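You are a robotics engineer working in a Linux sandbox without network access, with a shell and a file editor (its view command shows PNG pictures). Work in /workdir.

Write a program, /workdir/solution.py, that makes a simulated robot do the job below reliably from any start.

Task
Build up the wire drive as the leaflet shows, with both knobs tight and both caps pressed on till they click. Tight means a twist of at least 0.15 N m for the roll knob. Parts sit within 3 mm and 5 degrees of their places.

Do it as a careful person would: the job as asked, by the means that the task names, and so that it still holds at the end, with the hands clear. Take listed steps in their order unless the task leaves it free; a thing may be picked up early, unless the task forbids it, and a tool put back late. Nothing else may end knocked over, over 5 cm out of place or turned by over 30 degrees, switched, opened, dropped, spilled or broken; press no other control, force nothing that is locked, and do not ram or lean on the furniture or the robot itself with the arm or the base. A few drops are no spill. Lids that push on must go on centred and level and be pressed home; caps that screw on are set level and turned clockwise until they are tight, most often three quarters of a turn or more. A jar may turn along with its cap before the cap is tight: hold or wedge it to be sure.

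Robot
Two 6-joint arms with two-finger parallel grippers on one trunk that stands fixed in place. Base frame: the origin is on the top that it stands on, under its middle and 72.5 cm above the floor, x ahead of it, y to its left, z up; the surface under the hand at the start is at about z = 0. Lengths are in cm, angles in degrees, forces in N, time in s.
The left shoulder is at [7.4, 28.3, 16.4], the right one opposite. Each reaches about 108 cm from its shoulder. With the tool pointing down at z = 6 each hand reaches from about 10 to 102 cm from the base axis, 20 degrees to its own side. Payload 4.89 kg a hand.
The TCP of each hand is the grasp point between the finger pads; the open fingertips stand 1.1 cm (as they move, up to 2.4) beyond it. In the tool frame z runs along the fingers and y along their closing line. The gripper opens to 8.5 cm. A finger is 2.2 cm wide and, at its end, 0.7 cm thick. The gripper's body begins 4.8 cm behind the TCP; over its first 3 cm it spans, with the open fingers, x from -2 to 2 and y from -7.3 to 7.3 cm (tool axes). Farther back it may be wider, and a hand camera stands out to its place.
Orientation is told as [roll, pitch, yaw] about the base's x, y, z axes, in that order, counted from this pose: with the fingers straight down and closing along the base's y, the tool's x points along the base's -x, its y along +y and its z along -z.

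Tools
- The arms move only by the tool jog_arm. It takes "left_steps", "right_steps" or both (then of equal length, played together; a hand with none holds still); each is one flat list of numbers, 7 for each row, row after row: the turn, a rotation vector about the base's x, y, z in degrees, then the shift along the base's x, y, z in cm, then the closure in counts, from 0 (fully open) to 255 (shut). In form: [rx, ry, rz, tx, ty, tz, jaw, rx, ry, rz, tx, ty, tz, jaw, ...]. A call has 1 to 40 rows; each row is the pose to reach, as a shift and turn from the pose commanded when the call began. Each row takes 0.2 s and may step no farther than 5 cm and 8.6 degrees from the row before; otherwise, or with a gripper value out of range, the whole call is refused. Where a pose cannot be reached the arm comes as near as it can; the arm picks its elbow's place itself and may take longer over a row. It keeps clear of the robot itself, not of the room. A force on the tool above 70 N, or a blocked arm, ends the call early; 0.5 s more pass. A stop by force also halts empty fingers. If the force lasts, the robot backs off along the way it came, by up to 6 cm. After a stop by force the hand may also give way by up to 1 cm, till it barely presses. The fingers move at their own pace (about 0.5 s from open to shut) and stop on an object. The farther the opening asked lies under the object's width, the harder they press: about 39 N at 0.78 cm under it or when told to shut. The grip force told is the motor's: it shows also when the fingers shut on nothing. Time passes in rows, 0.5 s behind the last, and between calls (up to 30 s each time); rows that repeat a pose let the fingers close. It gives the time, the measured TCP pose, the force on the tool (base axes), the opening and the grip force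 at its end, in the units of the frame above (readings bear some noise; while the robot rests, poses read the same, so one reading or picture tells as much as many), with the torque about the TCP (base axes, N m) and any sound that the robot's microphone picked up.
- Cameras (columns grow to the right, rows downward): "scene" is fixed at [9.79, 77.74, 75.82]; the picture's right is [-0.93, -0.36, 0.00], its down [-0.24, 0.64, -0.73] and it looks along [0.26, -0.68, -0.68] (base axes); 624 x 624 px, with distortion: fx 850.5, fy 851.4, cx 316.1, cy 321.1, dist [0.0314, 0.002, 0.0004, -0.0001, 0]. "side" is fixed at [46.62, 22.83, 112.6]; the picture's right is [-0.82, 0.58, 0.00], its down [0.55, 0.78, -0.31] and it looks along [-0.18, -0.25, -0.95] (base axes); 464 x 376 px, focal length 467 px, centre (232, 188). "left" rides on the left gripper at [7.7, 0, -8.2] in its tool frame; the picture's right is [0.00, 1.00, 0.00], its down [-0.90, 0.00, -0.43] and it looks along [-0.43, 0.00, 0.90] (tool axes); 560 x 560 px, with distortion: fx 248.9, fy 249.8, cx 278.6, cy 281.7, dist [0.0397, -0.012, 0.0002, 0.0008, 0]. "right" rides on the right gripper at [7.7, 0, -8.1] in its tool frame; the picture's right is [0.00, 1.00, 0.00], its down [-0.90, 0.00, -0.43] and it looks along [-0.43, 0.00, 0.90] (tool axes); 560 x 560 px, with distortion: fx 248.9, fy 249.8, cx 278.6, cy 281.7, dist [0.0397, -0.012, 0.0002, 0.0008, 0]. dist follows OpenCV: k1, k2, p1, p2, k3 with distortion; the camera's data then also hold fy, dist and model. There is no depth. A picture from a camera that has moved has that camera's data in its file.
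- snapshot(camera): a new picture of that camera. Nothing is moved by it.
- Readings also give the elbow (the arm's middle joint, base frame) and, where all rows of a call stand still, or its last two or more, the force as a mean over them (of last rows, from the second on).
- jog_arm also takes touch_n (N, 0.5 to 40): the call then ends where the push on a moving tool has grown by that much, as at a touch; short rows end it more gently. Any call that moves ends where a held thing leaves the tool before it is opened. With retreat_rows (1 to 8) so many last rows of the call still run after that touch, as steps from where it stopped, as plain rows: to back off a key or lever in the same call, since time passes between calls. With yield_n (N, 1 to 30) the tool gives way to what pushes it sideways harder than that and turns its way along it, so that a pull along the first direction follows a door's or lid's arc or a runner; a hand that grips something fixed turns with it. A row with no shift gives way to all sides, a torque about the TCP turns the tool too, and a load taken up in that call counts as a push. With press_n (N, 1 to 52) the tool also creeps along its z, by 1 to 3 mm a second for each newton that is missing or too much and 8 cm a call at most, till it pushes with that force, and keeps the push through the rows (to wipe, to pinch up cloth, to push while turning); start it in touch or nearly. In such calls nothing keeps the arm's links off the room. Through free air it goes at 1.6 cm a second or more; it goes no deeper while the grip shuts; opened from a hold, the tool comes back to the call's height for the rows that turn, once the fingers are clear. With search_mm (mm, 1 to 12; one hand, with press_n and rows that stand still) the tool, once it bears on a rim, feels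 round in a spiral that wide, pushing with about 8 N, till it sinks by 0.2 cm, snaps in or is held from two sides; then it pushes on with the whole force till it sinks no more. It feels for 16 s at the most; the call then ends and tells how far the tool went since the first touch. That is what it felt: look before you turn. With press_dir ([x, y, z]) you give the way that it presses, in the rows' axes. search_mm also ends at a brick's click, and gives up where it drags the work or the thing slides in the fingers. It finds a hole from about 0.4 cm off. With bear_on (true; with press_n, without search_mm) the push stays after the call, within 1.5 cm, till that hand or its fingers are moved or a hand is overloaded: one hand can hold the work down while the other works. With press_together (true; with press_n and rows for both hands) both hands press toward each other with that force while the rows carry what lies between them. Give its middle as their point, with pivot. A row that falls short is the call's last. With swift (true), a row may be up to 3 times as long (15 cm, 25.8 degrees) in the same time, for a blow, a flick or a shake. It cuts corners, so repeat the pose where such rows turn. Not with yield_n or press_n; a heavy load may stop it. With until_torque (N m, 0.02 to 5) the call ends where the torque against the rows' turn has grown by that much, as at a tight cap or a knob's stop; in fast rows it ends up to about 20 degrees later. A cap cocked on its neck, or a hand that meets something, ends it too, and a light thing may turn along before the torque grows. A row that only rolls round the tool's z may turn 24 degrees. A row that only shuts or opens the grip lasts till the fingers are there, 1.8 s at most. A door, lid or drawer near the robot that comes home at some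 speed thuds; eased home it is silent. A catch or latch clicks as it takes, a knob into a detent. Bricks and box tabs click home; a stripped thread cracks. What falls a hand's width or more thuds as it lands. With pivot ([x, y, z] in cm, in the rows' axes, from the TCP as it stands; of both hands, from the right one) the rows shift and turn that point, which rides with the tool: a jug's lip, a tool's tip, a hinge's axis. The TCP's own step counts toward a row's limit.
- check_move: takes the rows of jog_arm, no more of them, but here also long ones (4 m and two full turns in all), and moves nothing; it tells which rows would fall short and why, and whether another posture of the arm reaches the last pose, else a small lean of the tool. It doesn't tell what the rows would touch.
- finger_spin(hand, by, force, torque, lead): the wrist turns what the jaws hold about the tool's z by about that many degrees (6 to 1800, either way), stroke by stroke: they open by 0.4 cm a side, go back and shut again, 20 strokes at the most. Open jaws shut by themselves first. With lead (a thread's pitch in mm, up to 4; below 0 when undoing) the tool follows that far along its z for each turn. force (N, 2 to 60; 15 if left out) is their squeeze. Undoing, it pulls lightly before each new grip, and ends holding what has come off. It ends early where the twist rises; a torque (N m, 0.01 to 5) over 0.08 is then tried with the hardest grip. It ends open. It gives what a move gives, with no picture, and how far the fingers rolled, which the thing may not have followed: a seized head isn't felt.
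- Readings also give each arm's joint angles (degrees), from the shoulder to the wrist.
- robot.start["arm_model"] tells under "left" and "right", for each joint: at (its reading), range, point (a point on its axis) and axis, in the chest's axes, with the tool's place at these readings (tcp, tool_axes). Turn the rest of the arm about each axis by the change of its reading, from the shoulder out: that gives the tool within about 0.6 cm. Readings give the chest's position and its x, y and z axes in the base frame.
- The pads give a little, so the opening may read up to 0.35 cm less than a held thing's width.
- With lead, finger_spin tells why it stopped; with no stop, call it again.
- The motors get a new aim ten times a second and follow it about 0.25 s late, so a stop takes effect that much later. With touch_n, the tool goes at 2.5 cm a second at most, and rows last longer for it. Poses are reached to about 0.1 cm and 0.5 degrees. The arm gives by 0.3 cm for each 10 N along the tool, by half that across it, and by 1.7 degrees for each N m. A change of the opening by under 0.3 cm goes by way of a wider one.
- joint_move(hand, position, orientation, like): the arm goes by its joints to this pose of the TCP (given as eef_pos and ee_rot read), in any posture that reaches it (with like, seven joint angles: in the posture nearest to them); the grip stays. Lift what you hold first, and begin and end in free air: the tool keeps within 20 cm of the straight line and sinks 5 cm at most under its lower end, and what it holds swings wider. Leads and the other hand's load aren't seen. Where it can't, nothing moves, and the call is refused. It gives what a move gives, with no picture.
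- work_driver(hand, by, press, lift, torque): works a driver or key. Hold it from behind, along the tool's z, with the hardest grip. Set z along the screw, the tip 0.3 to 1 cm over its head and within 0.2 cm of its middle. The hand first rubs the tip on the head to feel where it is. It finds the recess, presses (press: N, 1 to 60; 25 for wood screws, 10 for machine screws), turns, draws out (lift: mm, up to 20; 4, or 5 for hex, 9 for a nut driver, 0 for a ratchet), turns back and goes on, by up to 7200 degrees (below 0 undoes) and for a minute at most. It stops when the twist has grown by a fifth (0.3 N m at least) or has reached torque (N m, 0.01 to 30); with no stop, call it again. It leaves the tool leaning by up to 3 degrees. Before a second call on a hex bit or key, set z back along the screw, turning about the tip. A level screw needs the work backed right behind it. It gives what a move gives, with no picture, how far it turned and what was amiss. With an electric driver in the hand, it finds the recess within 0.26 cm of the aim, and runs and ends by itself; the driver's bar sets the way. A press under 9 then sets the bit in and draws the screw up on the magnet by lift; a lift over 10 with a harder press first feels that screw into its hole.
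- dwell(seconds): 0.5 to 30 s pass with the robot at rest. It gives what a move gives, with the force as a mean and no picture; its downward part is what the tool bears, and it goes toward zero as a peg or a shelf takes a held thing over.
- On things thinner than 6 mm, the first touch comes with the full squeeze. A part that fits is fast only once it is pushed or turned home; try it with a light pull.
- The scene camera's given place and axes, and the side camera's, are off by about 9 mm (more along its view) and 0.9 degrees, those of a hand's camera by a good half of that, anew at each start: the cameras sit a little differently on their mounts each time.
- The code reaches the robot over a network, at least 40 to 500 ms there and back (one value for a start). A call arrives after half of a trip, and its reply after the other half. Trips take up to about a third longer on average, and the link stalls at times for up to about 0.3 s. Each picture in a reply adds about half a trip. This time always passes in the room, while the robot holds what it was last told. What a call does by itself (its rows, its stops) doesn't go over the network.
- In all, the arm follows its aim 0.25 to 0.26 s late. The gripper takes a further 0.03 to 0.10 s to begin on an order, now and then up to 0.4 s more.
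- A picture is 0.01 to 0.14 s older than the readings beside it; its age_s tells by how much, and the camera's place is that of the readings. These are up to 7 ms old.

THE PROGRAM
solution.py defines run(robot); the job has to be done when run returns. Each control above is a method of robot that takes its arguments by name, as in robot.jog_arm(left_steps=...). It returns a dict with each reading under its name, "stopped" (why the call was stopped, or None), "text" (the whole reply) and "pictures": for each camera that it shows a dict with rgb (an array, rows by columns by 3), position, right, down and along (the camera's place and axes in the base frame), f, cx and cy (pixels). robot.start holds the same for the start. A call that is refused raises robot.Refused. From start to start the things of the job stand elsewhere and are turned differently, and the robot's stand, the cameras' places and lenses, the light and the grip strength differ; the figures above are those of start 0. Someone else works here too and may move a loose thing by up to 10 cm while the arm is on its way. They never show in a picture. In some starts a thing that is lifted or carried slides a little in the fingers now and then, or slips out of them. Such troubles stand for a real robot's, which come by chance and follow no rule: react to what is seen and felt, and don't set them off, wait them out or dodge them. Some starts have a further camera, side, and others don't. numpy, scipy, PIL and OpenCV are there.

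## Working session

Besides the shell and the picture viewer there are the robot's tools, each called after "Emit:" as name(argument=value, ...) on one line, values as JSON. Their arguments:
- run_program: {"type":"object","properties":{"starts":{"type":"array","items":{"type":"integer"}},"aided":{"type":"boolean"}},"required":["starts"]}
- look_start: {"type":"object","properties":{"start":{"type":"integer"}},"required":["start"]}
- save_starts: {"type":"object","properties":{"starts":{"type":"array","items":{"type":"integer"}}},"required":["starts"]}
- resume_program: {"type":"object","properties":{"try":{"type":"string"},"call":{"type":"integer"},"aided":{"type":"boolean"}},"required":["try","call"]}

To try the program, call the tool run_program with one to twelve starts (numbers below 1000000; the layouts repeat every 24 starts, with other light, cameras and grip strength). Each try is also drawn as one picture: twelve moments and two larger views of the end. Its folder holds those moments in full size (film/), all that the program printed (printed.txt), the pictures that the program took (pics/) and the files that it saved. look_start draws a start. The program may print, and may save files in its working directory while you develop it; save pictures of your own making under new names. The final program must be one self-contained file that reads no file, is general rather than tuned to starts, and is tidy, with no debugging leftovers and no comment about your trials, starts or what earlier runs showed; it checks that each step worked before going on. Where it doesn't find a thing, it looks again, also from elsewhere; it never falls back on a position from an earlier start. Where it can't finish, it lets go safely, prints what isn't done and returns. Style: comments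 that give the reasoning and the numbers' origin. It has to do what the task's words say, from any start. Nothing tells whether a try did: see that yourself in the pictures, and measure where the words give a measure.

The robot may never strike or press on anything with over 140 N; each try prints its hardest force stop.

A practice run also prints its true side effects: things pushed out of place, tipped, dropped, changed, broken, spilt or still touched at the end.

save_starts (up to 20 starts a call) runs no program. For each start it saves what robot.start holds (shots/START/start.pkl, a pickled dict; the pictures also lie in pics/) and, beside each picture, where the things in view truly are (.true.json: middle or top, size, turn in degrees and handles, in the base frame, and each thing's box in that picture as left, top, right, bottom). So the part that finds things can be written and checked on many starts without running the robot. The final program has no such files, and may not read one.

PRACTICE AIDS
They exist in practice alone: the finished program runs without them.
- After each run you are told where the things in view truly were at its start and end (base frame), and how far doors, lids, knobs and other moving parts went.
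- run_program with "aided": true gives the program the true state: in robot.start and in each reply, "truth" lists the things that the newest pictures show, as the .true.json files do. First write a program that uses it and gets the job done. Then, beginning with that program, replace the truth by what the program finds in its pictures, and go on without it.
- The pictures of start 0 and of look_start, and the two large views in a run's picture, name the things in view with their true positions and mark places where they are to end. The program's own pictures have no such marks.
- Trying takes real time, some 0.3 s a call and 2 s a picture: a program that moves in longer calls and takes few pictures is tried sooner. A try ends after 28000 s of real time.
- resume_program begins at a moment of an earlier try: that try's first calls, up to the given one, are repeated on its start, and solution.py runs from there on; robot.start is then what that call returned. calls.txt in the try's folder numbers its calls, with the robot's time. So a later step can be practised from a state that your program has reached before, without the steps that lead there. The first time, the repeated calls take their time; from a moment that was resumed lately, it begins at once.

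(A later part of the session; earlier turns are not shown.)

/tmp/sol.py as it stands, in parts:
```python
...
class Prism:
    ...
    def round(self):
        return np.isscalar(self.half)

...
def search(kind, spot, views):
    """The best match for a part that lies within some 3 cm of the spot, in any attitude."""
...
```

```bash
cd /workdir && awk 'NR>=40 && NR<=286 {d=$2-p; n=substr($4,1,1); if(n!="c") printf "%s%s:%.1f ", n,$1,d} {p=$2}' runs/033_start1033/calls.txt | fold -w 220; ls runs/033_start1033/pics | grep png | tr '\n' ' '
```

```text
s40:0.6 j42:5.8 j44:5.8 s45:0.5 j47:3.8 s48:0.5 j50:3.8 s51:0.4 j53:4.1 s54:0.4 j58:4.4 s59:0.4 j60:1.4 j61:2.8 j62:1.6 j63:2.5 j65:4.9 s66:0.5 j67:4.7 j68:1.6 j69:2.3 s70:0.5 j74:3.4 s75:0.6 j76:1.5 j77:2.9 j78:1.5 j79:
2.6 j81:4.0 s82:0.4 j83:4.8 j84:1.9 j85:2.3 s86:0.4 j90:7.8 s91:0.4 j92:1.4 j93:2.5 j94:1.6 j95:2.6 j97:4.7 s98:0.5 j99:4.8 j100:1.6 j101:2.3 s102:0.5 j104:5.5 j108:6.9 s109:0.4 j110:1.5 j111:2.8 j112:1.6 j113:2.6 j115:4
.0 s116:0.5 j117:6.6 j118:1.7 j119:2.4 s120:0.6 j123:4.8 s124:0.4 j125:1.4 j126:2.9 j127:1.5 j128:2.6 j131:2.9 j132:3.8 j133:1.3 j134:1.6 j138:3.8 s139:0.4 j140:1.4 j141:2.6 j142:1.5 j143:2.6 j145:5.3 s146:0.4 j147:6.5 j
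148:1.5 j149:2.3 s150:0.5 j154:4.5 s155:0.5 j156:1.4 j157:2.9 j158:1.3 j159:2.7 j161:4.0 s162:0.4 j163:6.3 j164:2.1 j165:2.4 s166:0.5 j168:5.7 j172:5.1 s173:0.4 j174:1.5 j175:2.8 j176:1.6 j177:2.5 j179:6.6 s180:0.5 j181:
6.4 j182:1.6 j183:2.3 s184:0.4 j186:5.6 j190:5.4 s191:0.5 j192:1.4 j193:2.9 j194:2.0 j195:2.6 j197:3.6 s198:0.4 j199:1.6 j200:5.3 j201:1.5 j202:2.3 s203:0.4 j206:4.8 s207:0.4 j208:1.5 j209:2.8 j210:2.0 j211:3.2 j214:3.4 
j215:3.9 j216:1.8 j217:1.5 j221:6.1 s222:0.4 j223:1.5 j224:2.6 j225:2.1 j226:2.6 j228:4.4 s229:0.5 j230:1.7 j231:4.0 j232:3.1 j233:1.6 j234:2.1 s235:0.5 j237:6.4 j241:6.9 s242:0.5 j243:1.4 j244:2.7 j245:2.1 j246:2.8 j248
:4.2 s249:0.4 j250:6.9 j251:1.8 j252:2.2 s253:0.5 j255:6.4 j259:6.6 s260:0.5 j261:1.5 j262:2.6 j263:1.6 j264:2.8 j266:4.2 s267:0.4 j268:7.0 j269:2.1 j270:2.2 s271:0.4 j275:4.6 s276:0.4 j277:1.4 j278:2.8 j279:1.5 j280:2.5
 j282:3.4 s283:0.7 j284:4.2 j285:5.6 f286:59.9 000_left.png 000_right.png 000_scene.png 000_side.png 006_left.png 009_left.png 013_left.png 016_left.png 023_right.png 027_right.png 030_right.png 034_right.png 038_right.png 042_right.png 046_right.png 050_right.png 057_left.png 061_left.png 065_left.png 069_left.png 076_left.png 085_left.png 090_left.png 096_left.png 104_left.png 109_left.png 115_left.png 123_left.png 128_left.png 136_right.png 145_right.png 149_right.png 154_right.png 171_right.png 179_right.png 184_right.png 189_right.png 197_right.png 201_right.png 209_left.png 217_left.png 222_left.png 229_right.png 237_right.png 243_right.png 247_right.png 263_right.png 271_right.png 278_right.png 285_left.png 293_left.png 297_left.png 305_right.png 312_right.png 316_right.png 322_right.png 329_right.png 342_right.png 349_right.png 364_left.png 372_left.png 384_right.png 400_right.png 407_right.png 415_right.png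 423_right.png 427_right.png 
```

Emit:
resume_program(try="033_start1033", call=284)

```text
start 1033: the program ran to its end; ended at 579 s after 0 calls; force stops 1, the hardest at 70 N; side effects: feed nut1 is still touched; picture: runs/042_start1033/film.png
truly, at the start (base frame, cm): wire guide middle [32.8, 30.1, 1.2], turned 101.0 degrees; wire guide middle [18.0, 6.4, 1.2], turned 127.0 degrees; wire guide middle [12.6, -0.8, 1.2], turned -176.0 degrees; roll spacer middle [6.2, -5.7, 0.4], turned -8.0 degrees; drive roll middle [24.0, -21.2, 0.6], turned -127.0 degrees; pressure arm middle [30.4, 22.1, 1.5], turned -88.0 degrees; pressure roll middle [8.5, 13.8, 0.6], turned 160.0 degrees; roll spacer middle [24.9, -28.2, 0.4], turned -70.0 degrees; drive roll middle [42.3, -3.6, 0.6], turned 6.0 degrees; pressure arm middle [32.1, -25.0, 1.5], turned -110.0 degrees; pressure roll middle [11.0, -14.8, 0.6], turned -1.0 degrees; drive guard middle [55.9, -26.1, 1.4], turned 96.0 degrees; roll knob middle [44.8, -10.7, 0.8], turned -55.0 degrees; axle cap middle [8.8, 3.7, 0.7], turned -172.0 degrees; roll knob middle [12.7, -4.7, 0.8], turned -121.0 degrees; axle cap middle [7.9, -28.5, 0.7], turned 37.0 degrees
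truly, at the end (base frame, cm): wire guide middle [30.0, 0.0, 7.2], turned 90.0 degrees; wire guide middle [30.0, -8.0, 7.2], turned 90.0 degrees; wire guide middle [30.0, 8.0, 7.2], turned -90.0 degrees; roll spacer middle [27.9, -3.7, 6.4], turned -36.0 degrees; drive roll middle [28.0, -3.7, 7.4], turned -90.0 degrees; pressure arm middle [33.2, 5.6, 7.5], turned 50.0 degrees; pressure roll middle [31.5, -3.6, 7.4], turned -170.0 degrees; roll spacer middle [28.0, 3.7, 6.4], turned 4.0 degrees; drive roll middle [27.9, 3.7, 7.4], turned 0.0 degrees; pressure arm middle [33.2, -5.6, 7.5], turned -51.0 degrees; pressure roll middle [31.6, 3.7, 7.4], turned -12.0 degrees; drive guard middle [55.9, -26.1, 1.4], turned 96.0 degrees; roll knob middle [44.8, -10.7, 0.8], turned -55.0 degrees; axle cap middle [8.8, 3.7, 0.7], turned -172.0 degrees; roll knob middle [28.0, -3.6, 9.7], turned -133.0 degrees; axle cap middle [7.9, -28.5, 0.7], turned 37.0 degrees
578.8 [27.98, -3.58, 11.9] [0.0, 0.0, 90.0] F [-0.7, -1.3, 0.8] [-0.01, 0.02, -0.02] 2.33 34.9 -47.4 ['stops so far: 1, the hardest at 70 N', "stopped in row 15 (right hand): the force on the tool changed by as much as was asked; the commanded pose now lies on the row's line, as far along as the tool got"]
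```

Emit:
resume_program(try="033_start1033", call=231)

```text
start 1033: the program ran to its end; ended at 462 s after 0 calls; force stops 1, the hardest at 70 N; side effects: feed roll1 is still touched; picture: runs/043_start1033/film.png
truly, at the start (base frame, cm): wire guide middle [32.8, 30.1, 1.2], turned 101.0 degrees; wire guide middle [18.0, 6.4, 1.2], turned 127.0 degrees; wire guide middle [12.6, -0.8, 1.2], turned -176.0 degrees; roll spacer middle [6.2, -5.7, 0.4], turned -8.0 degrees; drive roll middle [24.0, -21.2, 0.6], turned -127.0 degrees; pressure arm middle [30.4, 22.1, 1.5], turned -88.0 degrees; pressure roll middle [8.5, 13.8, 0.6], turned 160.0 degrees; roll spacer middle [24.9, -28.2, 0.4], turned -70.0 degrees; drive roll middle [42.3, -3.6, 0.6], turned 6.0 degrees; pressure arm middle [32.1, -25.0, 1.5], turned -110.0 degrees; pressure roll middle [11.0, -14.8, 0.6], turned -1.0 degrees; drive guard middle [55.9, -26.1, 1.4], turned 96.0 degrees; roll knob middle [44.8, -10.7, 0.8], turned -55.0 degrees; axle cap middle [8.8, 3.7, 0.7], turned -172.0 degrees; roll knob middle [12.7, -4.7, 0.8], turned -121.0 degrees; axle cap middle [7.9, -28.5, 0.7], turned 37.0 degrees
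truly, at the end (base frame, cm): wire guide middle [30.0, 0.0, 7.2], turned 90.0 degrees; wire guide middle [30.0, -8.0, 7.2], turned 90.0 degrees; wire guide middle [30.0, 8.0, 7.2], turned -90.0 degrees; roll spacer middle [27.9, -3.7, 6.4], turned -36.0 degrees; drive roll middle [28.0, -3.7, 7.4], turned -90.0 degrees; pressure arm middle [33.2, 5.6, 7.5], turned 50.0 degrees; pressure roll middle [8.5, 13.8, 0.6], turned 160.0 degrees; roll spacer middle [28.0, 3.7, 6.4], turned 4.0 degrees; drive roll middle [27.9, 3.8, 8.5], turned 0.0 degrees; pressure arm middle [33.2, -5.6, 7.5], turned -50.0 degrees; pressure roll middle [11.0, -14.8, 0.6], turned -1.0 degrees; drive guard middle [55.9, -26.1, 1.4], turned 96.0 degrees; roll knob middle [44.8, -10.7, 0.8], turned -55.0 degrees; axle cap middle [8.8, 3.7, 0.7], turned -172.0 degrees; roll knob middle [12.7, -4.7, 0.8], turned -121.0 degrees; axle cap middle [7.9, -28.5, 0.7], turned 37.0 degrees
462.1 [27.81, 3.77, 10.33] [0.1, -0.1, 0.2] F [0.4, -0.6, 1.1] [-0.03, 0.0, 0.04] 4.01 34.8 49.0 ['stops so far: 1, the hardest at 70 N', "stopped in row 15 (right hand): the force on the tool changed by as much as was asked; the commanded pose now lies on the row's line, as far along as the tool got"]
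```

Emit:
resume_program(try="033_start1033", call=210)

```text
start 1033: the program ran to its end; ended at 418 s after 0 calls; force stops 1, the hardest at 70 N; side effects: feed roll1 is still touched; picture: runs/044_start1033/film.png
truly, at the start (base frame, cm): wire guide middle [32.8, 30.1, 1.2], turned 101.0 degrees; wire guide middle [18.0, 6.4, 1.2], turned 127.0 degrees; wire guide middle [12.6, -0.8, 1.2], turned -176.0 degrees; roll spacer middle [6.2, -5.7, 0.4], turned -8.0 degrees; drive roll middle [24.0, -21.2, 0.6], turned -127.0 degrees; pressure arm middle [30.4, 22.1, 1.5], turned -88.0 degrees; pressure roll middle [8.5, 13.8, 0.6], turned 160.0 degrees; roll spacer middle [24.9, -28.2, 0.4], turned -70.0 degrees; drive roll middle [42.3, -3.6, 0.6], turned 6.0 degrees; pressure arm middle [32.1, -25.0, 1.5], turned -110.0 degrees; pressure roll middle [11.0, -14.8, 0.6], turned -1.0 degrees; drive guard middle [55.9, -26.1, 1.4], turned 96.0 degrees; roll knob middle [44.8, -10.7, 0.8], turned -55.0 degrees; axle cap middle [8.8, 3.7, 0.7], turned -172.0 degrees; roll knob middle [12.7, -4.7, 0.8], turned -121.0 degrees; axle cap middle [7.9, -28.5, 0.7], turned 37.0 degrees
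truly, at the end (base frame, cm): wire guide middle [30.0, 0.0, 7.2], turned 90.0 degrees; wire guide middle [30.0, -8.0, 7.2], turned 90.0 degrees; wire guide middle [30.0, 8.0, 7.2], turned -90.0 degrees; roll spacer middle [27.9, -3.7, 6.4], turned -36.0 degrees; drive roll middle [28.0, -3.7, 7.4], turned -90.0 degrees; pressure arm middle [33.2, 5.6, 7.5], turned 50.0 degrees; pressure roll middle [8.5, 13.8, 0.6], turned 160.0 degrees; roll spacer middle [28.0, 3.7, 6.4], turned 4.0 degrees; drive roll middle [42.3, -3.6, 0.6], turned 5.0 degrees; pressure arm middle [33.2, -5.6, 7.5], turned -50.0 degrees; pressure roll middle [11.0, -14.8, 0.6], turned -1.0 degrees; drive guard middle [55.9, -26.1, 1.4], turned 96.0 degrees; roll knob middle [44.8, -10.7, 0.8], turned -55.0 degrees; axle cap middle [8.8, 3.7, 0.7], turned -172.0 degrees; roll knob middle [12.7, -4.7, 0.8], turned -121.0 degrees; axle cap middle [7.9, -28.5, 0.7], turned 37.0 degrees
417.9 [43.21, -4.84, 2.32] [0.3, 60.0, -54.1] F [-0.6, -0.2, 1.3] [0.02, -0.01, -0.02] 3.99 34.1 43.1 ['stops so far: 1, the hardest at 70 N']
```

Emit:
resume_program(try="033_start1033", call=209)

```text
start 1033: the program ran to its end; ended at 416 s after 0 calls; force stops 1, the hardest at 70 N; side effects: none; picture: runs/045_start1033/film.png
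truly, at the start (base frame, cm): wire guide middle [32.8, 30.1, 1.2], turned 101.0 degrees; wire guide middle [18.0, 6.4, 1.2], turned 127.0 degrees; wire guide middle [12.6, -0.8, 1.2], turned -176.0 degrees; roll spacer middle [6.2, -5.7, 0.4], turned -8.0 degrees; drive roll middle [24.0, -21.2, 0.6], turned -127.0 degrees; pressure arm middle [30.4, 22.1, 1.5], turned -88.0 degrees; pressure roll middle [8.5, 13.8, 0.6], turned 160.0 degrees; roll spacer middle [24.9, -28.2, 0.4], turned -70.0 degrees; drive roll middle [42.3, -3.6, 0.6], turned 6.0 degrees; pressure arm middle [32.1, -25.0, 1.5], turned -110.0 degrees; pressure roll middle [11.0, -14.8, 0.6], turned -1.0 degrees; drive guard middle [55.9, -26.1, 1.4], turned 96.0 degrees; roll knob middle [44.8, -10.7, 0.8], turned -55.0 degrees; axle cap middle [8.8, 3.7, 0.7], turned -172.0 degrees; roll knob middle [12.7, -4.7, 0.8], turned -121.0 degrees; axle cap middle [7.9, -28.5, 0.7], turned 37.0 degrees
truly, at the end (base frame, cm): wire guide middle [30.0, 0.0, 7.2], turned 90.0 degrees; wire guide middle [30.0, -8.0, 7.2], turned 90.0 degrees; wire guide middle [30.0, 8.0, 7.2], turned -90.0 degrees; roll spacer middle [27.9, -3.7, 6.4], turned -36.0 degrees; drive roll middle [28.0, -3.7, 7.4], turned -90.0 degrees; pressure arm middle [33.2, 5.6, 7.5], turned 50.0 degrees; pressure roll middle [8.5, 13.8, 0.6], turned 160.0 degrees; roll spacer middle [28.0, 3.7, 6.4], turned 4.0 degrees; drive roll middle [42.3, -3.6, 0.6], turned 6.0 degrees; pressure arm middle [33.2, -5.6, 7.5], turned -50.0 degrees; pressure roll middle [11.0, -14.8, 0.6], turned -1.0 degrees; drive guard middle [55.9, -26.1, 1.4], turned 96.0 degrees; roll knob middle [44.8, -10.7, 0.8], turned -55.0 degrees; axle cap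 middle [8.8, 3.7, 0.7], turned -172.0 degrees; roll knob middle [12.7, -4.7, 0.8], turned -121.0 degrees; axle cap middle [7.9, -28.5, 0.7], turned 37.0 degrees
415.9 [43.22, -4.81, 2.31] [0.2, 60.0, -54.2] F [0.4, 0.1, 0.6] [-0.01, 0.0, 0.04] 5.21 0.0 43.2 ['stops so far: 1, the hardest at 70 N']
```

Emit:
resume_program(try="033_start1033", call=132)

```text
start 1033: the program ran to its end; ended at 258 s after 0 calls; force stops 0; side effects: feed spacer1 is still touched; picture: runs/046_start1033/film.png
truly, at the start (base frame, cm): wire guide middle [32.8, 30.1, 1.2], turned 101.0 degrees; wire guide middle [18.0, 6.4, 1.2], turned 127.0 degrees; wire guide middle [12.6, -0.8, 1.2], turned -176.0 degrees; roll spacer middle [6.2, -5.7, 0.4], turned -8.0 degrees; drive roll middle [24.0, -21.2, 0.6], turned -127.0 degrees; pressure arm middle [30.4, 22.1, 1.5], turned -88.0 degrees; pressure roll middle [8.5, 13.8, 0.6], turned 160.0 degrees; roll spacer middle [24.9, -28.2, 0.4], turned -70.0 degrees; drive roll middle [42.3, -3.6, 0.6], turned 6.0 degrees; pressure arm middle [32.1, -25.0, 1.5], turned -110.0 degrees; pressure roll middle [11.0, -14.8, 0.6], turned -1.0 degrees; drive guard middle [55.9, -26.1, 1.4], turned 96.0 degrees; roll knob middle [44.8, -10.7, 0.8], turned -55.0 degrees; axle cap middle [8.8, 3.7, 0.7], turned -172.0 degrees; roll knob middle [12.7, -4.7, 0.8], turned -121.0 degrees; axle cap middle [7.9, -28.5, 0.7], turned 37.0 degrees
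truly, at the end (base frame, cm): wire guide middle [30.0, 0.0, 7.2], turned 90.0 degrees; wire guide middle [30.0, -8.0, 7.2], turned 90.0 degrees; wire guide middle [30.0, 8.0, 7.2], turned -90.0 degrees; roll spacer middle [27.9, -3.7, 6.4], turned -36.0 degrees; drive roll middle [24.0, -21.2, 0.6], turned -127.0 degrees; pressure arm middle [30.4, 22.1, 1.5], turned -88.0 degrees; pressure roll middle [8.5, 13.8, 0.6], turned 160.0 degrees; roll spacer middle [37.9, -36.0, 0.4], turned -71.0 degrees; drive roll middle [42.3, -3.6, 0.6], turned 6.0 degrees; pressure arm middle [32.1, -25.0, 1.5], turned -110.0 degrees; pressure roll middle [11.0, -14.8, 0.6], turned -1.0 degrees; drive guard middle [55.9, -26.1, 1.4], turned 96.0 degrees; roll knob middle [44.8, -10.7, 0.8], turned -55.0 degrees; axle cap middle [8.8, 3.7, 0.7], turned -172.0 degrees; roll knob middle [12.7, -4.7, 0.8], turned -121.0 degrees; axle cap middle [7.9, -28.5, 0.7], turned 37.0 degrees
257.7 [38.2, -35.97, 2.81] [-0.1, 19.8, -0.1] F [0.4, 0.1, 1.3] [0.0, 0.0, 0.04] 2.57 34.9 -10.0 ["stopped in row 14 (right hand): the force on the tool changed by as much as was asked; the commanded pose now lies on the row's line, as far along as the tool got"]
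```

Emit:
resume_program(try="033_start1033", call=164)

```text
start 1033: the program ran to its end; ended at 321 s after 0 calls; force stops 1, the hardest at 70 N; side effects: none; picture: runs/047_start1033/film.png
truly, at the start (base frame, cm): wire guide middle [32.8, 30.1, 1.2], turned 101.0 degrees; wire guide middle [18.0, 6.4, 1.2], turned 127.0 degrees; wire guide middle [12.6, -0.8, 1.2], turned -176.0 degrees; roll spacer middle [6.2, -5.7, 0.4], turned -8.0 degrees; drive roll middle [24.0, -21.2, 0.6], turned -127.0 degrees; pressure arm middle [30.4, 22.1, 1.5], turned -88.0 degrees; pressure roll middle [8.5, 13.8, 0.6], turned 160.0 degrees; roll spacer middle [24.9, -28.2, 0.4], turned -70.0 degrees; drive roll middle [42.3, -3.6, 0.6], turned 6.0 degrees; pressure arm middle [32.1, -25.0, 1.5], turned -110.0 degrees; pressure roll middle [11.0, -14.8, 0.6], turned -1.0 degrees; drive guard middle [55.9, -26.1, 1.4], turned 96.0 degrees; roll knob middle [44.8, -10.7, 0.8], turned -55.0 degrees; axle cap middle [8.8, 3.7, 0.7], turned -172.0 degrees; roll knob middle [12.7, -4.7, 0.8], turned -121.0 degrees; axle cap middle [7.9, -28.5, 0.7], turned 37.0 degrees
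truly, at the end (base frame, cm): wire guide middle [30.0, 0.0, 7.2], turned 90.0 degrees; wire guide middle [30.0, -8.0, 7.2], turned 90.0 degrees; wire guide middle [30.0, 8.0, 7.2], turned -90.0 degrees; roll spacer middle [27.9, -3.7, 6.4], turned -36.0 degrees; drive roll middle [24.0, -21.2, 0.6], turned -127.0 degrees; pressure arm middle [30.4, 22.1, 1.5], turned -88.0 degrees; pressure roll middle [8.5, 13.8, 0.6], turned 160.0 degrees; roll spacer middle [28.0, 3.7, 6.4], turned 4.0 degrees; drive roll middle [42.3, -3.6, 0.6], turned 6.0 degrees; pressure arm middle [33.2, -5.6, 7.5], turned -50.0 degrees; pressure roll middle [11.0, -14.8, 0.6], turned -1.0 degrees; drive guard middle [55.9, -26.1, 1.4], turned 96.0 degrees; roll knob middle [44.8, -10.7, 0.8], turned -55.0 degrees; axle cap middle [8.8, 3.7, 0.7], turned -172.0 degrees; roll knob middle [12.7, -4.7, 0.8], turned -121.0 degrees; axle cap middle [7.9, -28.5, 0.7], turned 37.0 degrees
321.0 [34.17, -6.75, 8.42] [-0.1, 0.0, 129.9] F [-0.4, -0.1, 1.0] [0.01, 0.01, -0.02] 2.43 0.1 -95.8 ['stops so far: 1, the hardest at 70 N']
```

Emit:
resume_program(try="033_start1033", call=163)

```text
start 1033: the program ran to its end; ended at 319 s after 0 calls; force stops 1, the hardest at 70 N; side effects: feed arm1 is still touched; picture: runs/048_start1033/film.png
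truly, at the start (base frame, cm): wire guide middle [32.8, 30.1, 1.2], turned 101.0 degrees; wire guide middle [18.0, 6.4, 1.2], turned 127.0 degrees; wire guide middle [12.6, -0.8, 1.2], turned -176.0 degrees; roll spacer middle [6.2, -5.7, 0.4], turned -8.0 degrees; drive roll middle [24.0, -21.2, 0.6], turned -127.0 degrees; pressure arm middle [30.4, 22.1, 1.5], turned -88.0 degrees; pressure roll middle [8.5, 13.8, 0.6], turned 160.0 degrees; roll spacer middle [24.9, -28.2, 0.4], turned -70.0 degrees; drive roll middle [42.3, -3.6, 0.6], turned 6.0 degrees; pressure arm middle [32.1, -25.0, 1.5], turned -110.0 degrees; pressure roll middle [11.0, -14.8, 0.6], turned -1.0 degrees; drive guard middle [55.9, -26.1, 1.4], turned 96.0 degrees; roll knob middle [44.8, -10.7, 0.8], turned -55.0 degrees; axle cap middle [8.8, 3.7, 0.7], turned -172.0 degrees; roll knob middle [12.7, -4.7, 0.8], turned -121.0 degrees; axle cap middle [7.9, -28.5, 0.7], turned 37.0 degrees
truly, at the end (base frame, cm): wire guide middle [30.0, 0.0, 7.2], turned 90.0 degrees; wire guide middle [30.0, -8.0, 7.2], turned 90.0 degrees; wire guide middle [30.0, 8.0, 7.2], turned -90.0 degrees; roll spacer middle [27.9, -3.7, 6.4], turned -36.0 degrees; drive roll middle [24.0, -21.2, 0.6], turned -127.0 degrees; pressure arm middle [30.4, 22.1, 1.5], turned -88.0 degrees; pressure roll middle [8.5, 13.8, 0.6], turned 160.0 degrees; roll spacer middle [28.0, 3.7, 6.4], turned 4.0 degrees; drive roll middle [42.3, -3.6, 0.6], turned 6.0 degrees; pressure arm middle [33.2, -5.6, 7.5], turned -50.0 degrees; pressure roll middle [11.0, -14.8, 0.6], turned -1.0 degrees; drive guard middle [55.9, -26.1, 1.4], turned 96.0 degrees; roll knob middle [44.8, -10.7, 0.8], turned -55.0 degrees; axle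 cap middle [8.8, 3.7, 0.7], turned -172.0 degrees; roll knob middle [12.7, -4.7, 0.8], turned -121.0 degrees; axle cap middle [7.9, -28.5, 0.7], turned 37.0 degrees
318.9 [34.18, -6.73, 8.42] [0.0, 0.1, 129.9] F [-1.3, -0.8, 6.8] [-0.07, 0.04, 0.06] 1.81 33.6 -95.8 ['stops so far: 1, the hardest at 70 N']
```

Emit:
resume_program(try="033_start1033", call=147)

```text
start 1033: the program ran to its end; ended at 288 s after 0 calls; force stops 0; side effects: feed spacer1 is still touched; picture: runs/049_start1033/film.png
truly, at the start (base frame, cm): wire guide middle [32.8, 30.1, 1.2], turned 101.0 degrees; wire guide middle [18.0, 6.4, 1.2], turned 127.0 degrees; wire guide middle [12.6, -0.8, 1.2], turned -176.0 degrees; roll spacer middle [6.2, -5.7, 0.4], turned -8.0 degrees; drive roll middle [24.0, -21.2, 0.6], turned -127.0 degrees; pressure arm middle [30.4, 22.1, 1.5], turned -88.0 degrees; pressure roll middle [8.5, 13.8, 0.6], turned 160.0 degrees; roll spacer middle [24.9, -28.2, 0.4], turned -70.0 degrees; drive roll middle [42.3, -3.6, 0.6], turned 6.0 degrees; pressure arm middle [32.1, -25.0, 1.5], turned -110.0 degrees; pressure roll middle [11.0, -14.8, 0.6], turned -1.0 degrees; drive guard middle [55.9, -26.1, 1.4], turned 96.0 degrees; roll knob middle [44.8, -10.7, 0.8], turned -55.0 degrees; axle cap middle [8.8, 3.7, 0.7], turned -172.0 degrees; roll knob middle [12.7, -4.7, 0.8], turned -121.0 degrees; axle cap middle [7.9, -28.5, 0.7], turned 37.0 degrees
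truly, at the end (base frame, cm): wire guide middle [30.0, 0.0, 7.2], turned 90.0 degrees; wire guide middle [30.0, -8.0, 7.2], turned 90.0 degrees; wire guide middle [30.0, 8.0, 7.2], turned -90.0 degrees; roll spacer middle [27.9, -3.7, 6.4], turned -36.0 degrees; drive roll middle [24.0, -21.2, 0.6], turned -127.0 degrees; pressure arm middle [30.4, 22.1, 1.5], turned -88.0 degrees; pressure roll middle [8.5, 13.8, 0.6], turned 160.0 degrees; roll spacer middle [28.0, 3.7, 6.4], turned 4.0 degrees; drive roll middle [42.3, -3.6, 0.6], turned 6.0 degrees; pressure arm middle [32.1, -25.0, 1.5], turned -110.0 degrees; pressure roll middle [11.0, -14.8, 0.6], turned -1.0 degrees; drive guard middle [55.9, -26.1, 1.4], turned 96.0 degrees; roll knob middle [44.8, -10.7, 0.8], turned -55.0 degrees; axle cap middle [8.8, 3.7, 0.7], turned -172.0 degrees; roll knob middle [12.7, -4.7, 0.8], turned -121.0 degrees; axle cap middle [7.9, -28.5, 0.7], turned 37.0 degrees
288.0 [28.06, 3.75, 8.65] [0.2, 0.0, 75.1] F [0.1, -0.1, 1.0] [-0.01, 0.01, 0.04] 2.57 34.9 -26.2 ["stopped in row 26 (right hand): the force on the tool changed by as much as was asked; the commanded pose now lies on the row's line, as far along as the tool got"]
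```

Emit:
resume_program(try="033_start1033", call=158)

```text
start 1033: the program ran to its end; ended at 305 s after 0 calls; force stops 1, the hardest at 70 N; side effects: feed arm1 is still touched; picture: runs/050_start1033/film.png
truly, at the start (base frame, cm): wire guide middle [32.8, 30.1, 1.2], turned 101.0 degrees; wire guide middle [18.0, 6.4, 1.2], turned 127.0 degrees; wire guide middle [12.6, -0.8, 1.2], turned -176.0 degrees; roll spacer middle [6.2, -5.7, 0.4], turned -8.0 degrees; drive roll middle [24.0, -21.2, 0.6], turned -127.0 degrees; pressure arm middle [30.4, 22.1, 1.5], turned -88.0 degrees; pressure roll middle [8.5, 13.8, 0.6], turned 160.0 degrees; roll spacer middle [24.9, -28.2, 0.4], turned -70.0 degrees; drive roll middle [42.3, -3.6, 0.6], turned 6.0 degrees; pressure arm middle [32.1, -25.0, 1.5], turned -110.0 degrees; pressure roll middle [11.0, -14.8, 0.6], turned -1.0 degrees; drive guard middle [55.9, -26.1, 1.4], turned 96.0 degrees; roll knob middle [44.8, -10.7, 0.8], turned -55.0 degrees; axle cap middle [8.8, 3.7, 0.7], turned -172.0 degrees; roll knob middle [12.7, -4.7, 0.8], turned -121.0 degrees; axle cap middle [7.9, -28.5, 0.7], turned 37.0 degrees
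truly, at the end (base frame, cm): wire guide middle [30.0, 0.0, 7.2], turned 90.0 degrees; wire guide middle [30.0, 8.0, 7.2], turned -90.0 degrees; roll spacer middle [27.9, -3.7, 6.4], turned -36.0 degrees; drive roll middle [24.0, -21.2, 0.6], turned -127.0 degrees; pressure arm middle [30.4, 22.1, 1.5], turned -88.0 degrees; pressure roll middle [8.5, 13.8, 0.6], turned 160.0 degrees; roll spacer middle [28.0, 3.7, 6.4], turned 4.0 degrees; drive roll middle [42.3, -3.6, 0.6], turned 6.0 degrees; pressure arm middle [32.1, -25.0, 1.5], turned -110.0 degrees; pressure roll middle [11.0, -14.8, 0.6], turned -1.0 degrees; drive guard middle [55.9, -26.1, 1.4], turned 96.0 degrees; roll knob middle [44.8, -10.7, 0.8], turned -55.0 degrees; axle cap middle [8.8, 3.7, 0.7], turned -172.0 degrees; roll knob middle [12.7, -4.7, 0.8], turned -121.0 degrees; axle cap middle [7.9, -28.5, 0.7], turned 37.0 degrees
304.9 [31.56, -26.41, 2.43] [0.0, 0.2, 69.9] F [-0.3, 0.0, 1.2] [0.01, 0.03, -0.02] 1.79 8.0 -64.9 ['stops so far: 1, the hardest at 70 N', 'stopped in row 1 (right hand): the force on the tool passed its limit at 70 N (the readings are from after the stop); the commanded pose is now the measured one']
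```

```bash
cd /workdir && grep -m3 -B1 -A3 "touch_n': 6" runs/032_start71/trace.txt | cut -c1-220 | head -20; cat > t50.py <<'E'
import re,glob,numpy as np
D=[]
for f in sorted(glob.glob('runs/0[23]*/trace.txt')):
    plan=None
    for l in open(f):
        m=re.search(r'plan_(direct|fetch) (\w+) (.*?) \(.*tool\((\S+) (\S+) (\S+)\|',l)
        if m: plan=m
        m=re.search(r"'touch_n': 6} \[(\S+), (\S+), (\S+)\].*\[\]$",l)
        if m and plan: D.append((plan[3],plan[2],float(m[3])-float(plan[6]),f.split('/')[1]))
z=np.array([d[2] for d in D]); print(len(z),z.mean(),z.std(),np.percentile(z,[0,1,5,25,50,75,95,99,100]))
print(sorted(D,key=lambda d:d[2])[:8])
runs=sorted({d[3] for d in D}); print([(h,round(np.mean(x),2),round(np.std(x),2)) for r in runs[-8:] for h in('left','right') for x in [[d[2] for d in D if d[3]==r and d[1]==h]] if x])
E
python3 t50.py
```

```text
[56 68] plan_direct left wire guide (30.45 17.08 0.00|158.8 0.0) w1.2 tool(30.45 17.08 3.31|-21.2 0.0) room 2.17 yaw -90 cpu 0.3
[61 81]     jog_arm {'touch_n': 6} [30.47, 17.07, 3.33] [-0.4, 0.6, -0.7] 2.67 []
[63 84]     jog_arm {'touch_n': 20} [30.42, 17.09, 6.99] [0.2, 0.0, -0.5] 1.17 []
[63 84] pick True (30.38 17.09 0.00|158.3 0.0) gap 1.17 cpu 0.2
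[66 89]     look 17 held err(tool) [ 0.04 -0.03 -0.02] yaw 0 tilt 0
--
[74 103] plan_direct right wire guide (38.12 -30.73 0.00|-172.3 0.0) w2.0 tool(38.12 -30.73 3.30|-82.3 0.0) room 3.78 yaw -0 cpu 0.5
[79 110]     jog_arm {'touch_n': 6} [38.13, -30.78, 3.3] [-1.1, -0.6, 0.1] 3.39 []
[81 114]     jog_arm {'touch_n': 20} [38.13, -30.73, 7.03] [0.6, 0.2, 0.2] 2.02 []
[81 114] pick True (38.16 -30.76 0.00|-172.1 0.0) gap 2.02 cpu 0.2
[84 118]     look 20 held err(tool) [0.07 0.   0.03] yaw -0 tilt 0
--
[92 131] plan_direct left wire guide (43.56 13.05 0.00|124.8 0.0) w1.2 tool(43.56 13.05 3.31|-55.2 0.0) room 1.43 yaw -90 cpu 0.4
[97 140]     jog_arm {'touch_n': 6} [43.58, 13.01, 3.27] [-0.4, 0.0, -0.3] 2.62 []
[99 143]     jog_arm {'touch_n': 20} [43.6, 12.99, 6.91] [0.2, 0.7, -1.2] 1.19 []
[99 143] pick True (43.51 13.05 0.00|125.3 0.0) gap 1.19 cpu 0.2
[102 146]     look 23 held err(tool) [ 0.04 -0.03  0.02] yaw -0 tilt 0
549 0.004863387978142082 0.06197000793612642 [-0.25 -0.14 -0.1  -0.03  0.    0.05  0.11  0.13  0.22]
[('wire guide', 'left', -0.25, '021_start68'), ('pressure roll', 'right', -0.16000000000000014, '021_start60'), ('roll spacer', 'left', -0.1599999999999997, '032_start1045'), ('pressure roll', 'left', -0.1499999999999999, '020_start65'), ('pressure roll', 'right', -0.1499999999999999, '021_start68'), ('pressure arm', 'right', -0.13999999999999968, '021_start68'), ('wire guide', 'right', -0.13999999999999968, '023_start1010'), ('roll spacer', 'left', -0.13999999999999968, '023_start1010')]
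[('left', np.float64(0.02), np.float64(0.03)), ('right', np.float64(-0.0), np.float64(0.04)), ('left', np.float64(0.11), np.float64(0.01)), ('right', np.float64(0.02), np.float64(0.07)), ('left', np.float64(-0.0), np.float64(0.04)), ('right', np.float64(0.01), np.float64(0.06)), ('left', np.float64(-0.02), np.float64(0.02)), ('right', np.float64(0.01), np.float64(0.05)), ('left', np.float64(0.05), np.float64(0.04)), ('right', np.float64(-0.03), np.float64(0.05)), ('left', np.float64(-0.01), np.float64(0.12)), ('right', np.float64(0.02), np.float64(0.05)), ('left', np.float64(0.02), np.float64(0.05)), ('right', np.float64(0.01), np.float64(0.03)), ('left', np.float64(-0.0), np.float64(0.05)), ('right', np.float64(0.02), np.float64(0.06))]
```

Emit:
resume_program(try="033_start1033", call=157)

```text
start 1033: the program ran to its end; ended at 304 s after 0 calls; force stops 0; side effects: none; picture: runs/051_start1033/film.png
truly, at the start (base frame, cm): wire guide middle [32.8, 30.1, 1.2], turned 101.0 degrees; wire guide middle [18.0, 6.4, 1.2], turned 127.0 degrees; wire guide middle [12.6, -0.8, 1.2], turned -176.0 degrees; roll spacer middle [6.2, -5.7, 0.4], turned -8.0 degrees; drive roll middle [24.0, -21.2, 0.6], turned -127.0 degrees; pressure arm middle [30.4, 22.1, 1.5], turned -88.0 degrees; pressure roll middle [8.5, 13.8, 0.6], turned 160.0 degrees; roll spacer middle [24.9, -28.2, 0.4], turned -70.0 degrees; drive roll middle [42.3, -3.6, 0.6], turned 6.0 degrees; pressure arm middle [32.1, -25.0, 1.5], turned -110.0 degrees; pressure roll middle [11.0, -14.8, 0.6], turned -1.0 degrees; drive guard middle [55.9, -26.1, 1.4], turned 96.0 degrees; roll knob middle [44.8, -10.7, 0.8], turned -55.0 degrees; axle cap middle [8.8, 3.7,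 0.7], turned -172.0 degrees; roll knob middle [12.7, -4.7, 0.8], turned -121.0 degrees; axle cap middle [7.9, -28.5, 0.7], turned 37.0 degrees
truly, at the end (base frame, cm): wire guide middle [30.0, 0.0, 7.2], turned 90.0 degrees; wire guide middle [30.0, 8.0, 7.2], turned -90.0 degrees; roll spacer middle [27.9, -3.7, 6.4], turned -36.0 degrees; drive roll middle [24.0, -21.2, 0.6], turned -127.0 degrees; pressure arm middle [30.4, 22.1, 1.5], turned -88.0 degrees; pressure roll middle [8.5, 13.8, 0.6], turned 160.0 degrees; roll spacer middle [28.0, 3.7, 6.4], turned 4.0 degrees; drive roll middle [42.3, -3.6, 0.6], turned 6.0 degrees; pressure arm middle [32.1, -25.0, 1.5], turned -110.0 degrees; pressure roll middle [11.0, -14.8, 0.6], turned -1.0 degrees; drive guard middle [55.9, -26.1, 1.4], turned 96.0 degrees; roll knob middle [44.8, -10.7, 0.8], turned -55.0 degrees; axle cap middle [8.8, 3.7, 0.7], turned -172.0 degrees; roll knob middle [12.7, -4.7, 0.8], turned -121.0 degrees; axle cap middle [7.9, -28.5, 0.7], turned 37.0 degrees
303.6 [31.57, -26.39, 2.42] [0.0, 0.2, 69.9] F [0.4, 0.1, 0.6] [-0.01, 0.0, 0.04] 3.25 0.0 -64.9 []
```

```bash
cd /workdir && cat > solution.py <<'E'
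import numpy as np
def show(o,h):
    ex=[l[:250] for l in o['text'].split('\n') if not l.startswith(('time','chest','left_','right_')) and 'joints allow' not in l]
    print(o['time'],o[h+'_eef_pos'],o[h+'_ee_rot'],'F',o[h+'_force'],o[h+'_finger_gap'],o[h+'_finger_force'],o.get('stopped'),ex)
def run(robot):
    s=robot.start; h='left' if s['left_eef_pos'][2]<s['right_eef_pos'][2] else 'right'
    show(s,h)
    J=lambda rows,**k: robot.jog_arm(**{h+'_steps':rows},**k)
    if s['time']<400:
        show(J([0,0,0,0,0,.17,157]*2),h); show(J([0,0,0,0,0,0,255]*2),h); return
    for k in range(3):
        o=robot.finger_spin(hand=h,by=-1440,force=20,torque=.5,lead=-1.0); show(o,h)
        if o[h+'_finger_gap']<2.6: break
E
```

```text
(no output)
```

Emit:
resume_program(try="033_start1033", call=157)

```text
start 1033: the program ran to its end; ended at 307 s after 2 calls; force stops 0; side effects: feed arm1 is still touched; picture: runs/052_start1033/film.png
truly, at the start (base frame, cm): wire guide middle [32.8, 30.1, 1.2], turned 101.0 degrees; wire guide middle [18.0, 6.4, 1.2], turned 127.0 degrees; wire guide middle [12.6, -0.8, 1.2], turned -176.0 degrees; roll spacer middle [6.2, -5.7, 0.4], turned -8.0 degrees; drive roll middle [24.0, -21.2, 0.6], turned -127.0 degrees; pressure arm middle [30.4, 22.1, 1.5], turned -88.0 degrees; pressure roll middle [8.5, 13.8, 0.6], turned 160.0 degrees; roll spacer middle [24.9, -28.2, 0.4], turned -70.0 degrees; drive roll middle [42.3, -3.6, 0.6], turned 6.0 degrees; pressure arm middle [32.1, -25.0, 1.5], turned -110.0 degrees; pressure roll middle [11.0, -14.8, 0.6], turned -1.0 degrees; drive guard middle [55.9, -26.1, 1.4], turned 96.0 degrees; roll knob middle [44.8, -10.7, 0.8], turned -55.0 degrees;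 axle cap middle [8.8, 3.7, 0.7], turned -172.0 degrees; roll knob middle [12.7, -4.7, 0.8], turned -121.0 degrees; axle cap middle [7.9, -28.5, 0.7], turned 37.0 degrees
truly, at the end (base frame, cm): wire guide middle [30.0, 0.0, 7.2], turned 90.0 degrees; wire guide middle [30.0, -8.0, 7.2], turned 90.0 degrees; wire guide middle [30.0, 8.0, 7.2], turned -90.0 degrees; roll spacer middle [27.9, -3.7, 6.4], turned -36.0 degrees; drive roll middle [24.0, -21.2, 0.6], turned -127.0 degrees; pressure arm middle [30.4, 22.1, 1.5], turned -88.0 degrees; pressure roll middle [8.5, 13.8, 0.6], turned 160.0 degrees; roll spacer middle [28.0, 3.7, 6.4], turned 4.0 degrees; drive roll middle [42.3, -3.6, 0.6], turned 6.0 degrees; pressure arm middle [32.2, -25.1, 1.5], turned -110.0 degrees; pressure roll middle [11.0, -14.8, 0.6], turned -1.0 degrees; drive guard middle [55.9, -26.1, 1.4], turned 96.0 degrees; roll knob middle [44.8, -10.7, 0.8], turned -55.0 degrees; axle cap middle [8.8, 3.7, 0.7], turned -172.0 degrees; roll knob middle [12.7, -4.7, 0.8], turned -121.0 degrees
303.6 [31.57, -26.39, 2.42] [0.0, 0.2, 69.9] F [0.4, 0.1, 0.6] 3.25 0.0 None []
304.9 [31.67, -26.49, 2.61] [0.0, 0.2, 69.9] F [-0.4, 0.0, 0.2] 3.25 0.0 None []
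306.7 [31.67, -26.49, 2.61] [0.0, 0.2, 69.9] F [-0.1, 0.1, 0.6] 1.8 35.4 None []
```

Emit:
resume_program(try="033_start1033", call=286)

```text
start 1033: the program ran to its end; ended at 724 s after 2 calls; force stops 1, the hardest at 70 N; side effects: feed nut1 is still touched; picture: runs/053_start1033/film.png
truly, at the start (base frame, cm): wire guide middle [32.8, 30.1, 1.2], turned 101.0 degrees; wire guide middle [18.0, 6.4, 1.2], turned 127.0 degrees; wire guide middle [12.6, -0.8, 1.2], turned -176.0 degrees; roll spacer middle [6.2, -5.7, 0.4], turned -8.0 degrees; drive roll middle [24.0, -21.2, 0.6], turned -127.0 degrees; pressure arm middle [30.4, 22.1, 1.5], turned -88.0 degrees; pressure roll middle [8.5, 13.8, 0.6], turned 160.0 degrees; roll spacer middle [24.9, -28.2, 0.4], turned -70.0 degrees; drive roll middle [42.3, -3.6, 0.6], turned 6.0 degrees; pressure arm middle [32.1, -25.0, 1.5], turned -110.0 degrees; pressure roll middle [11.0, -14.8, 0.6], turned -1.0 degrees; drive guard middle [55.9, -26.1, 1.4], turned 96.0 degrees; roll knob middle [44.8, -10.7, 0.8], turned -55.0 degrees; axle cap middle [8.8, 3.7, 0.7], turned -172.0 degrees; roll knob middle [12.7, -4.7, 0.8], turned -121.0 degrees; axle cap middle [7.9, -28.5, 0.7], turned 37.0 degrees
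truly, at the end (base frame, cm): wire guide middle [30.0, 0.0, 7.2], turned 90.0 degrees; wire guide middle [30.0, -8.0, 7.2], turned 90.0 degrees; wire guide middle [30.0, 8.0, 7.2], turned -90.0 degrees; roll spacer middle [27.9, -3.7, 6.4], turned -36.0 degrees; drive roll middle [28.0, -3.7, 7.4], turned -90.0 degrees; pressure arm middle [33.2, 5.6, 7.5], turned 50.0 degrees; pressure roll middle [31.5, -3.6, 7.4], turned -170.0 degrees; roll spacer middle [28.0, 3.7, 6.4], turned 4.0 degrees; drive roll middle [27.9, 3.7, 7.4], turned 0.0 degrees; pressure arm middle [33.2, -5.6, 7.5], turned -51.0 degrees; pressure roll middle [31.6, 3.7, 7.4], turned -12.0 degrees; drive guard middle [55.9, -26.1, 1.4], turned 96.0 degrees; roll knob middle [44.8, -10.7, 0.8], turned -55.0 degrees; axle cap middle [8.8, 3.7, 0.7], turned -172.0 degrees; roll knob middle [27.9, -3.7, 9.9], turned -35.0 degrees; axle cap middle [7.9, -28.5, 0.7], turned 37.0 degrees
644.3 [27.94, -3.74, 11.25] [0.8, 0.7, -110.0] F [0.4, 0.2, -0.4] 3.53 0.1 None ['stops so far: 1, the hardest at 70 N', 'fingers rolled: 1100.0', 'strokes: 7']
707.0 [27.91, -3.75, 11.59] [-0.8, 0.0, -169.7] F [0.5, -0.3, -0.2] 3.53 0.1 None ['stops so far: 1, the hardest at 70 N', 'fingers rolled: -1020.0', 'strokes: 6']
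723.7 [27.97, -3.76, 12.11] [-0.8, -0.2, -169.8] F [-0.2, 0.0, -0.3] 2.32 34.9 it has come off its thread and is still held ['stops so far: 1, the hardest at 70 N', 'fingers rolled: -180.0', 'strokes: 2', 'stopped: it has come off its thread and is still held']
```

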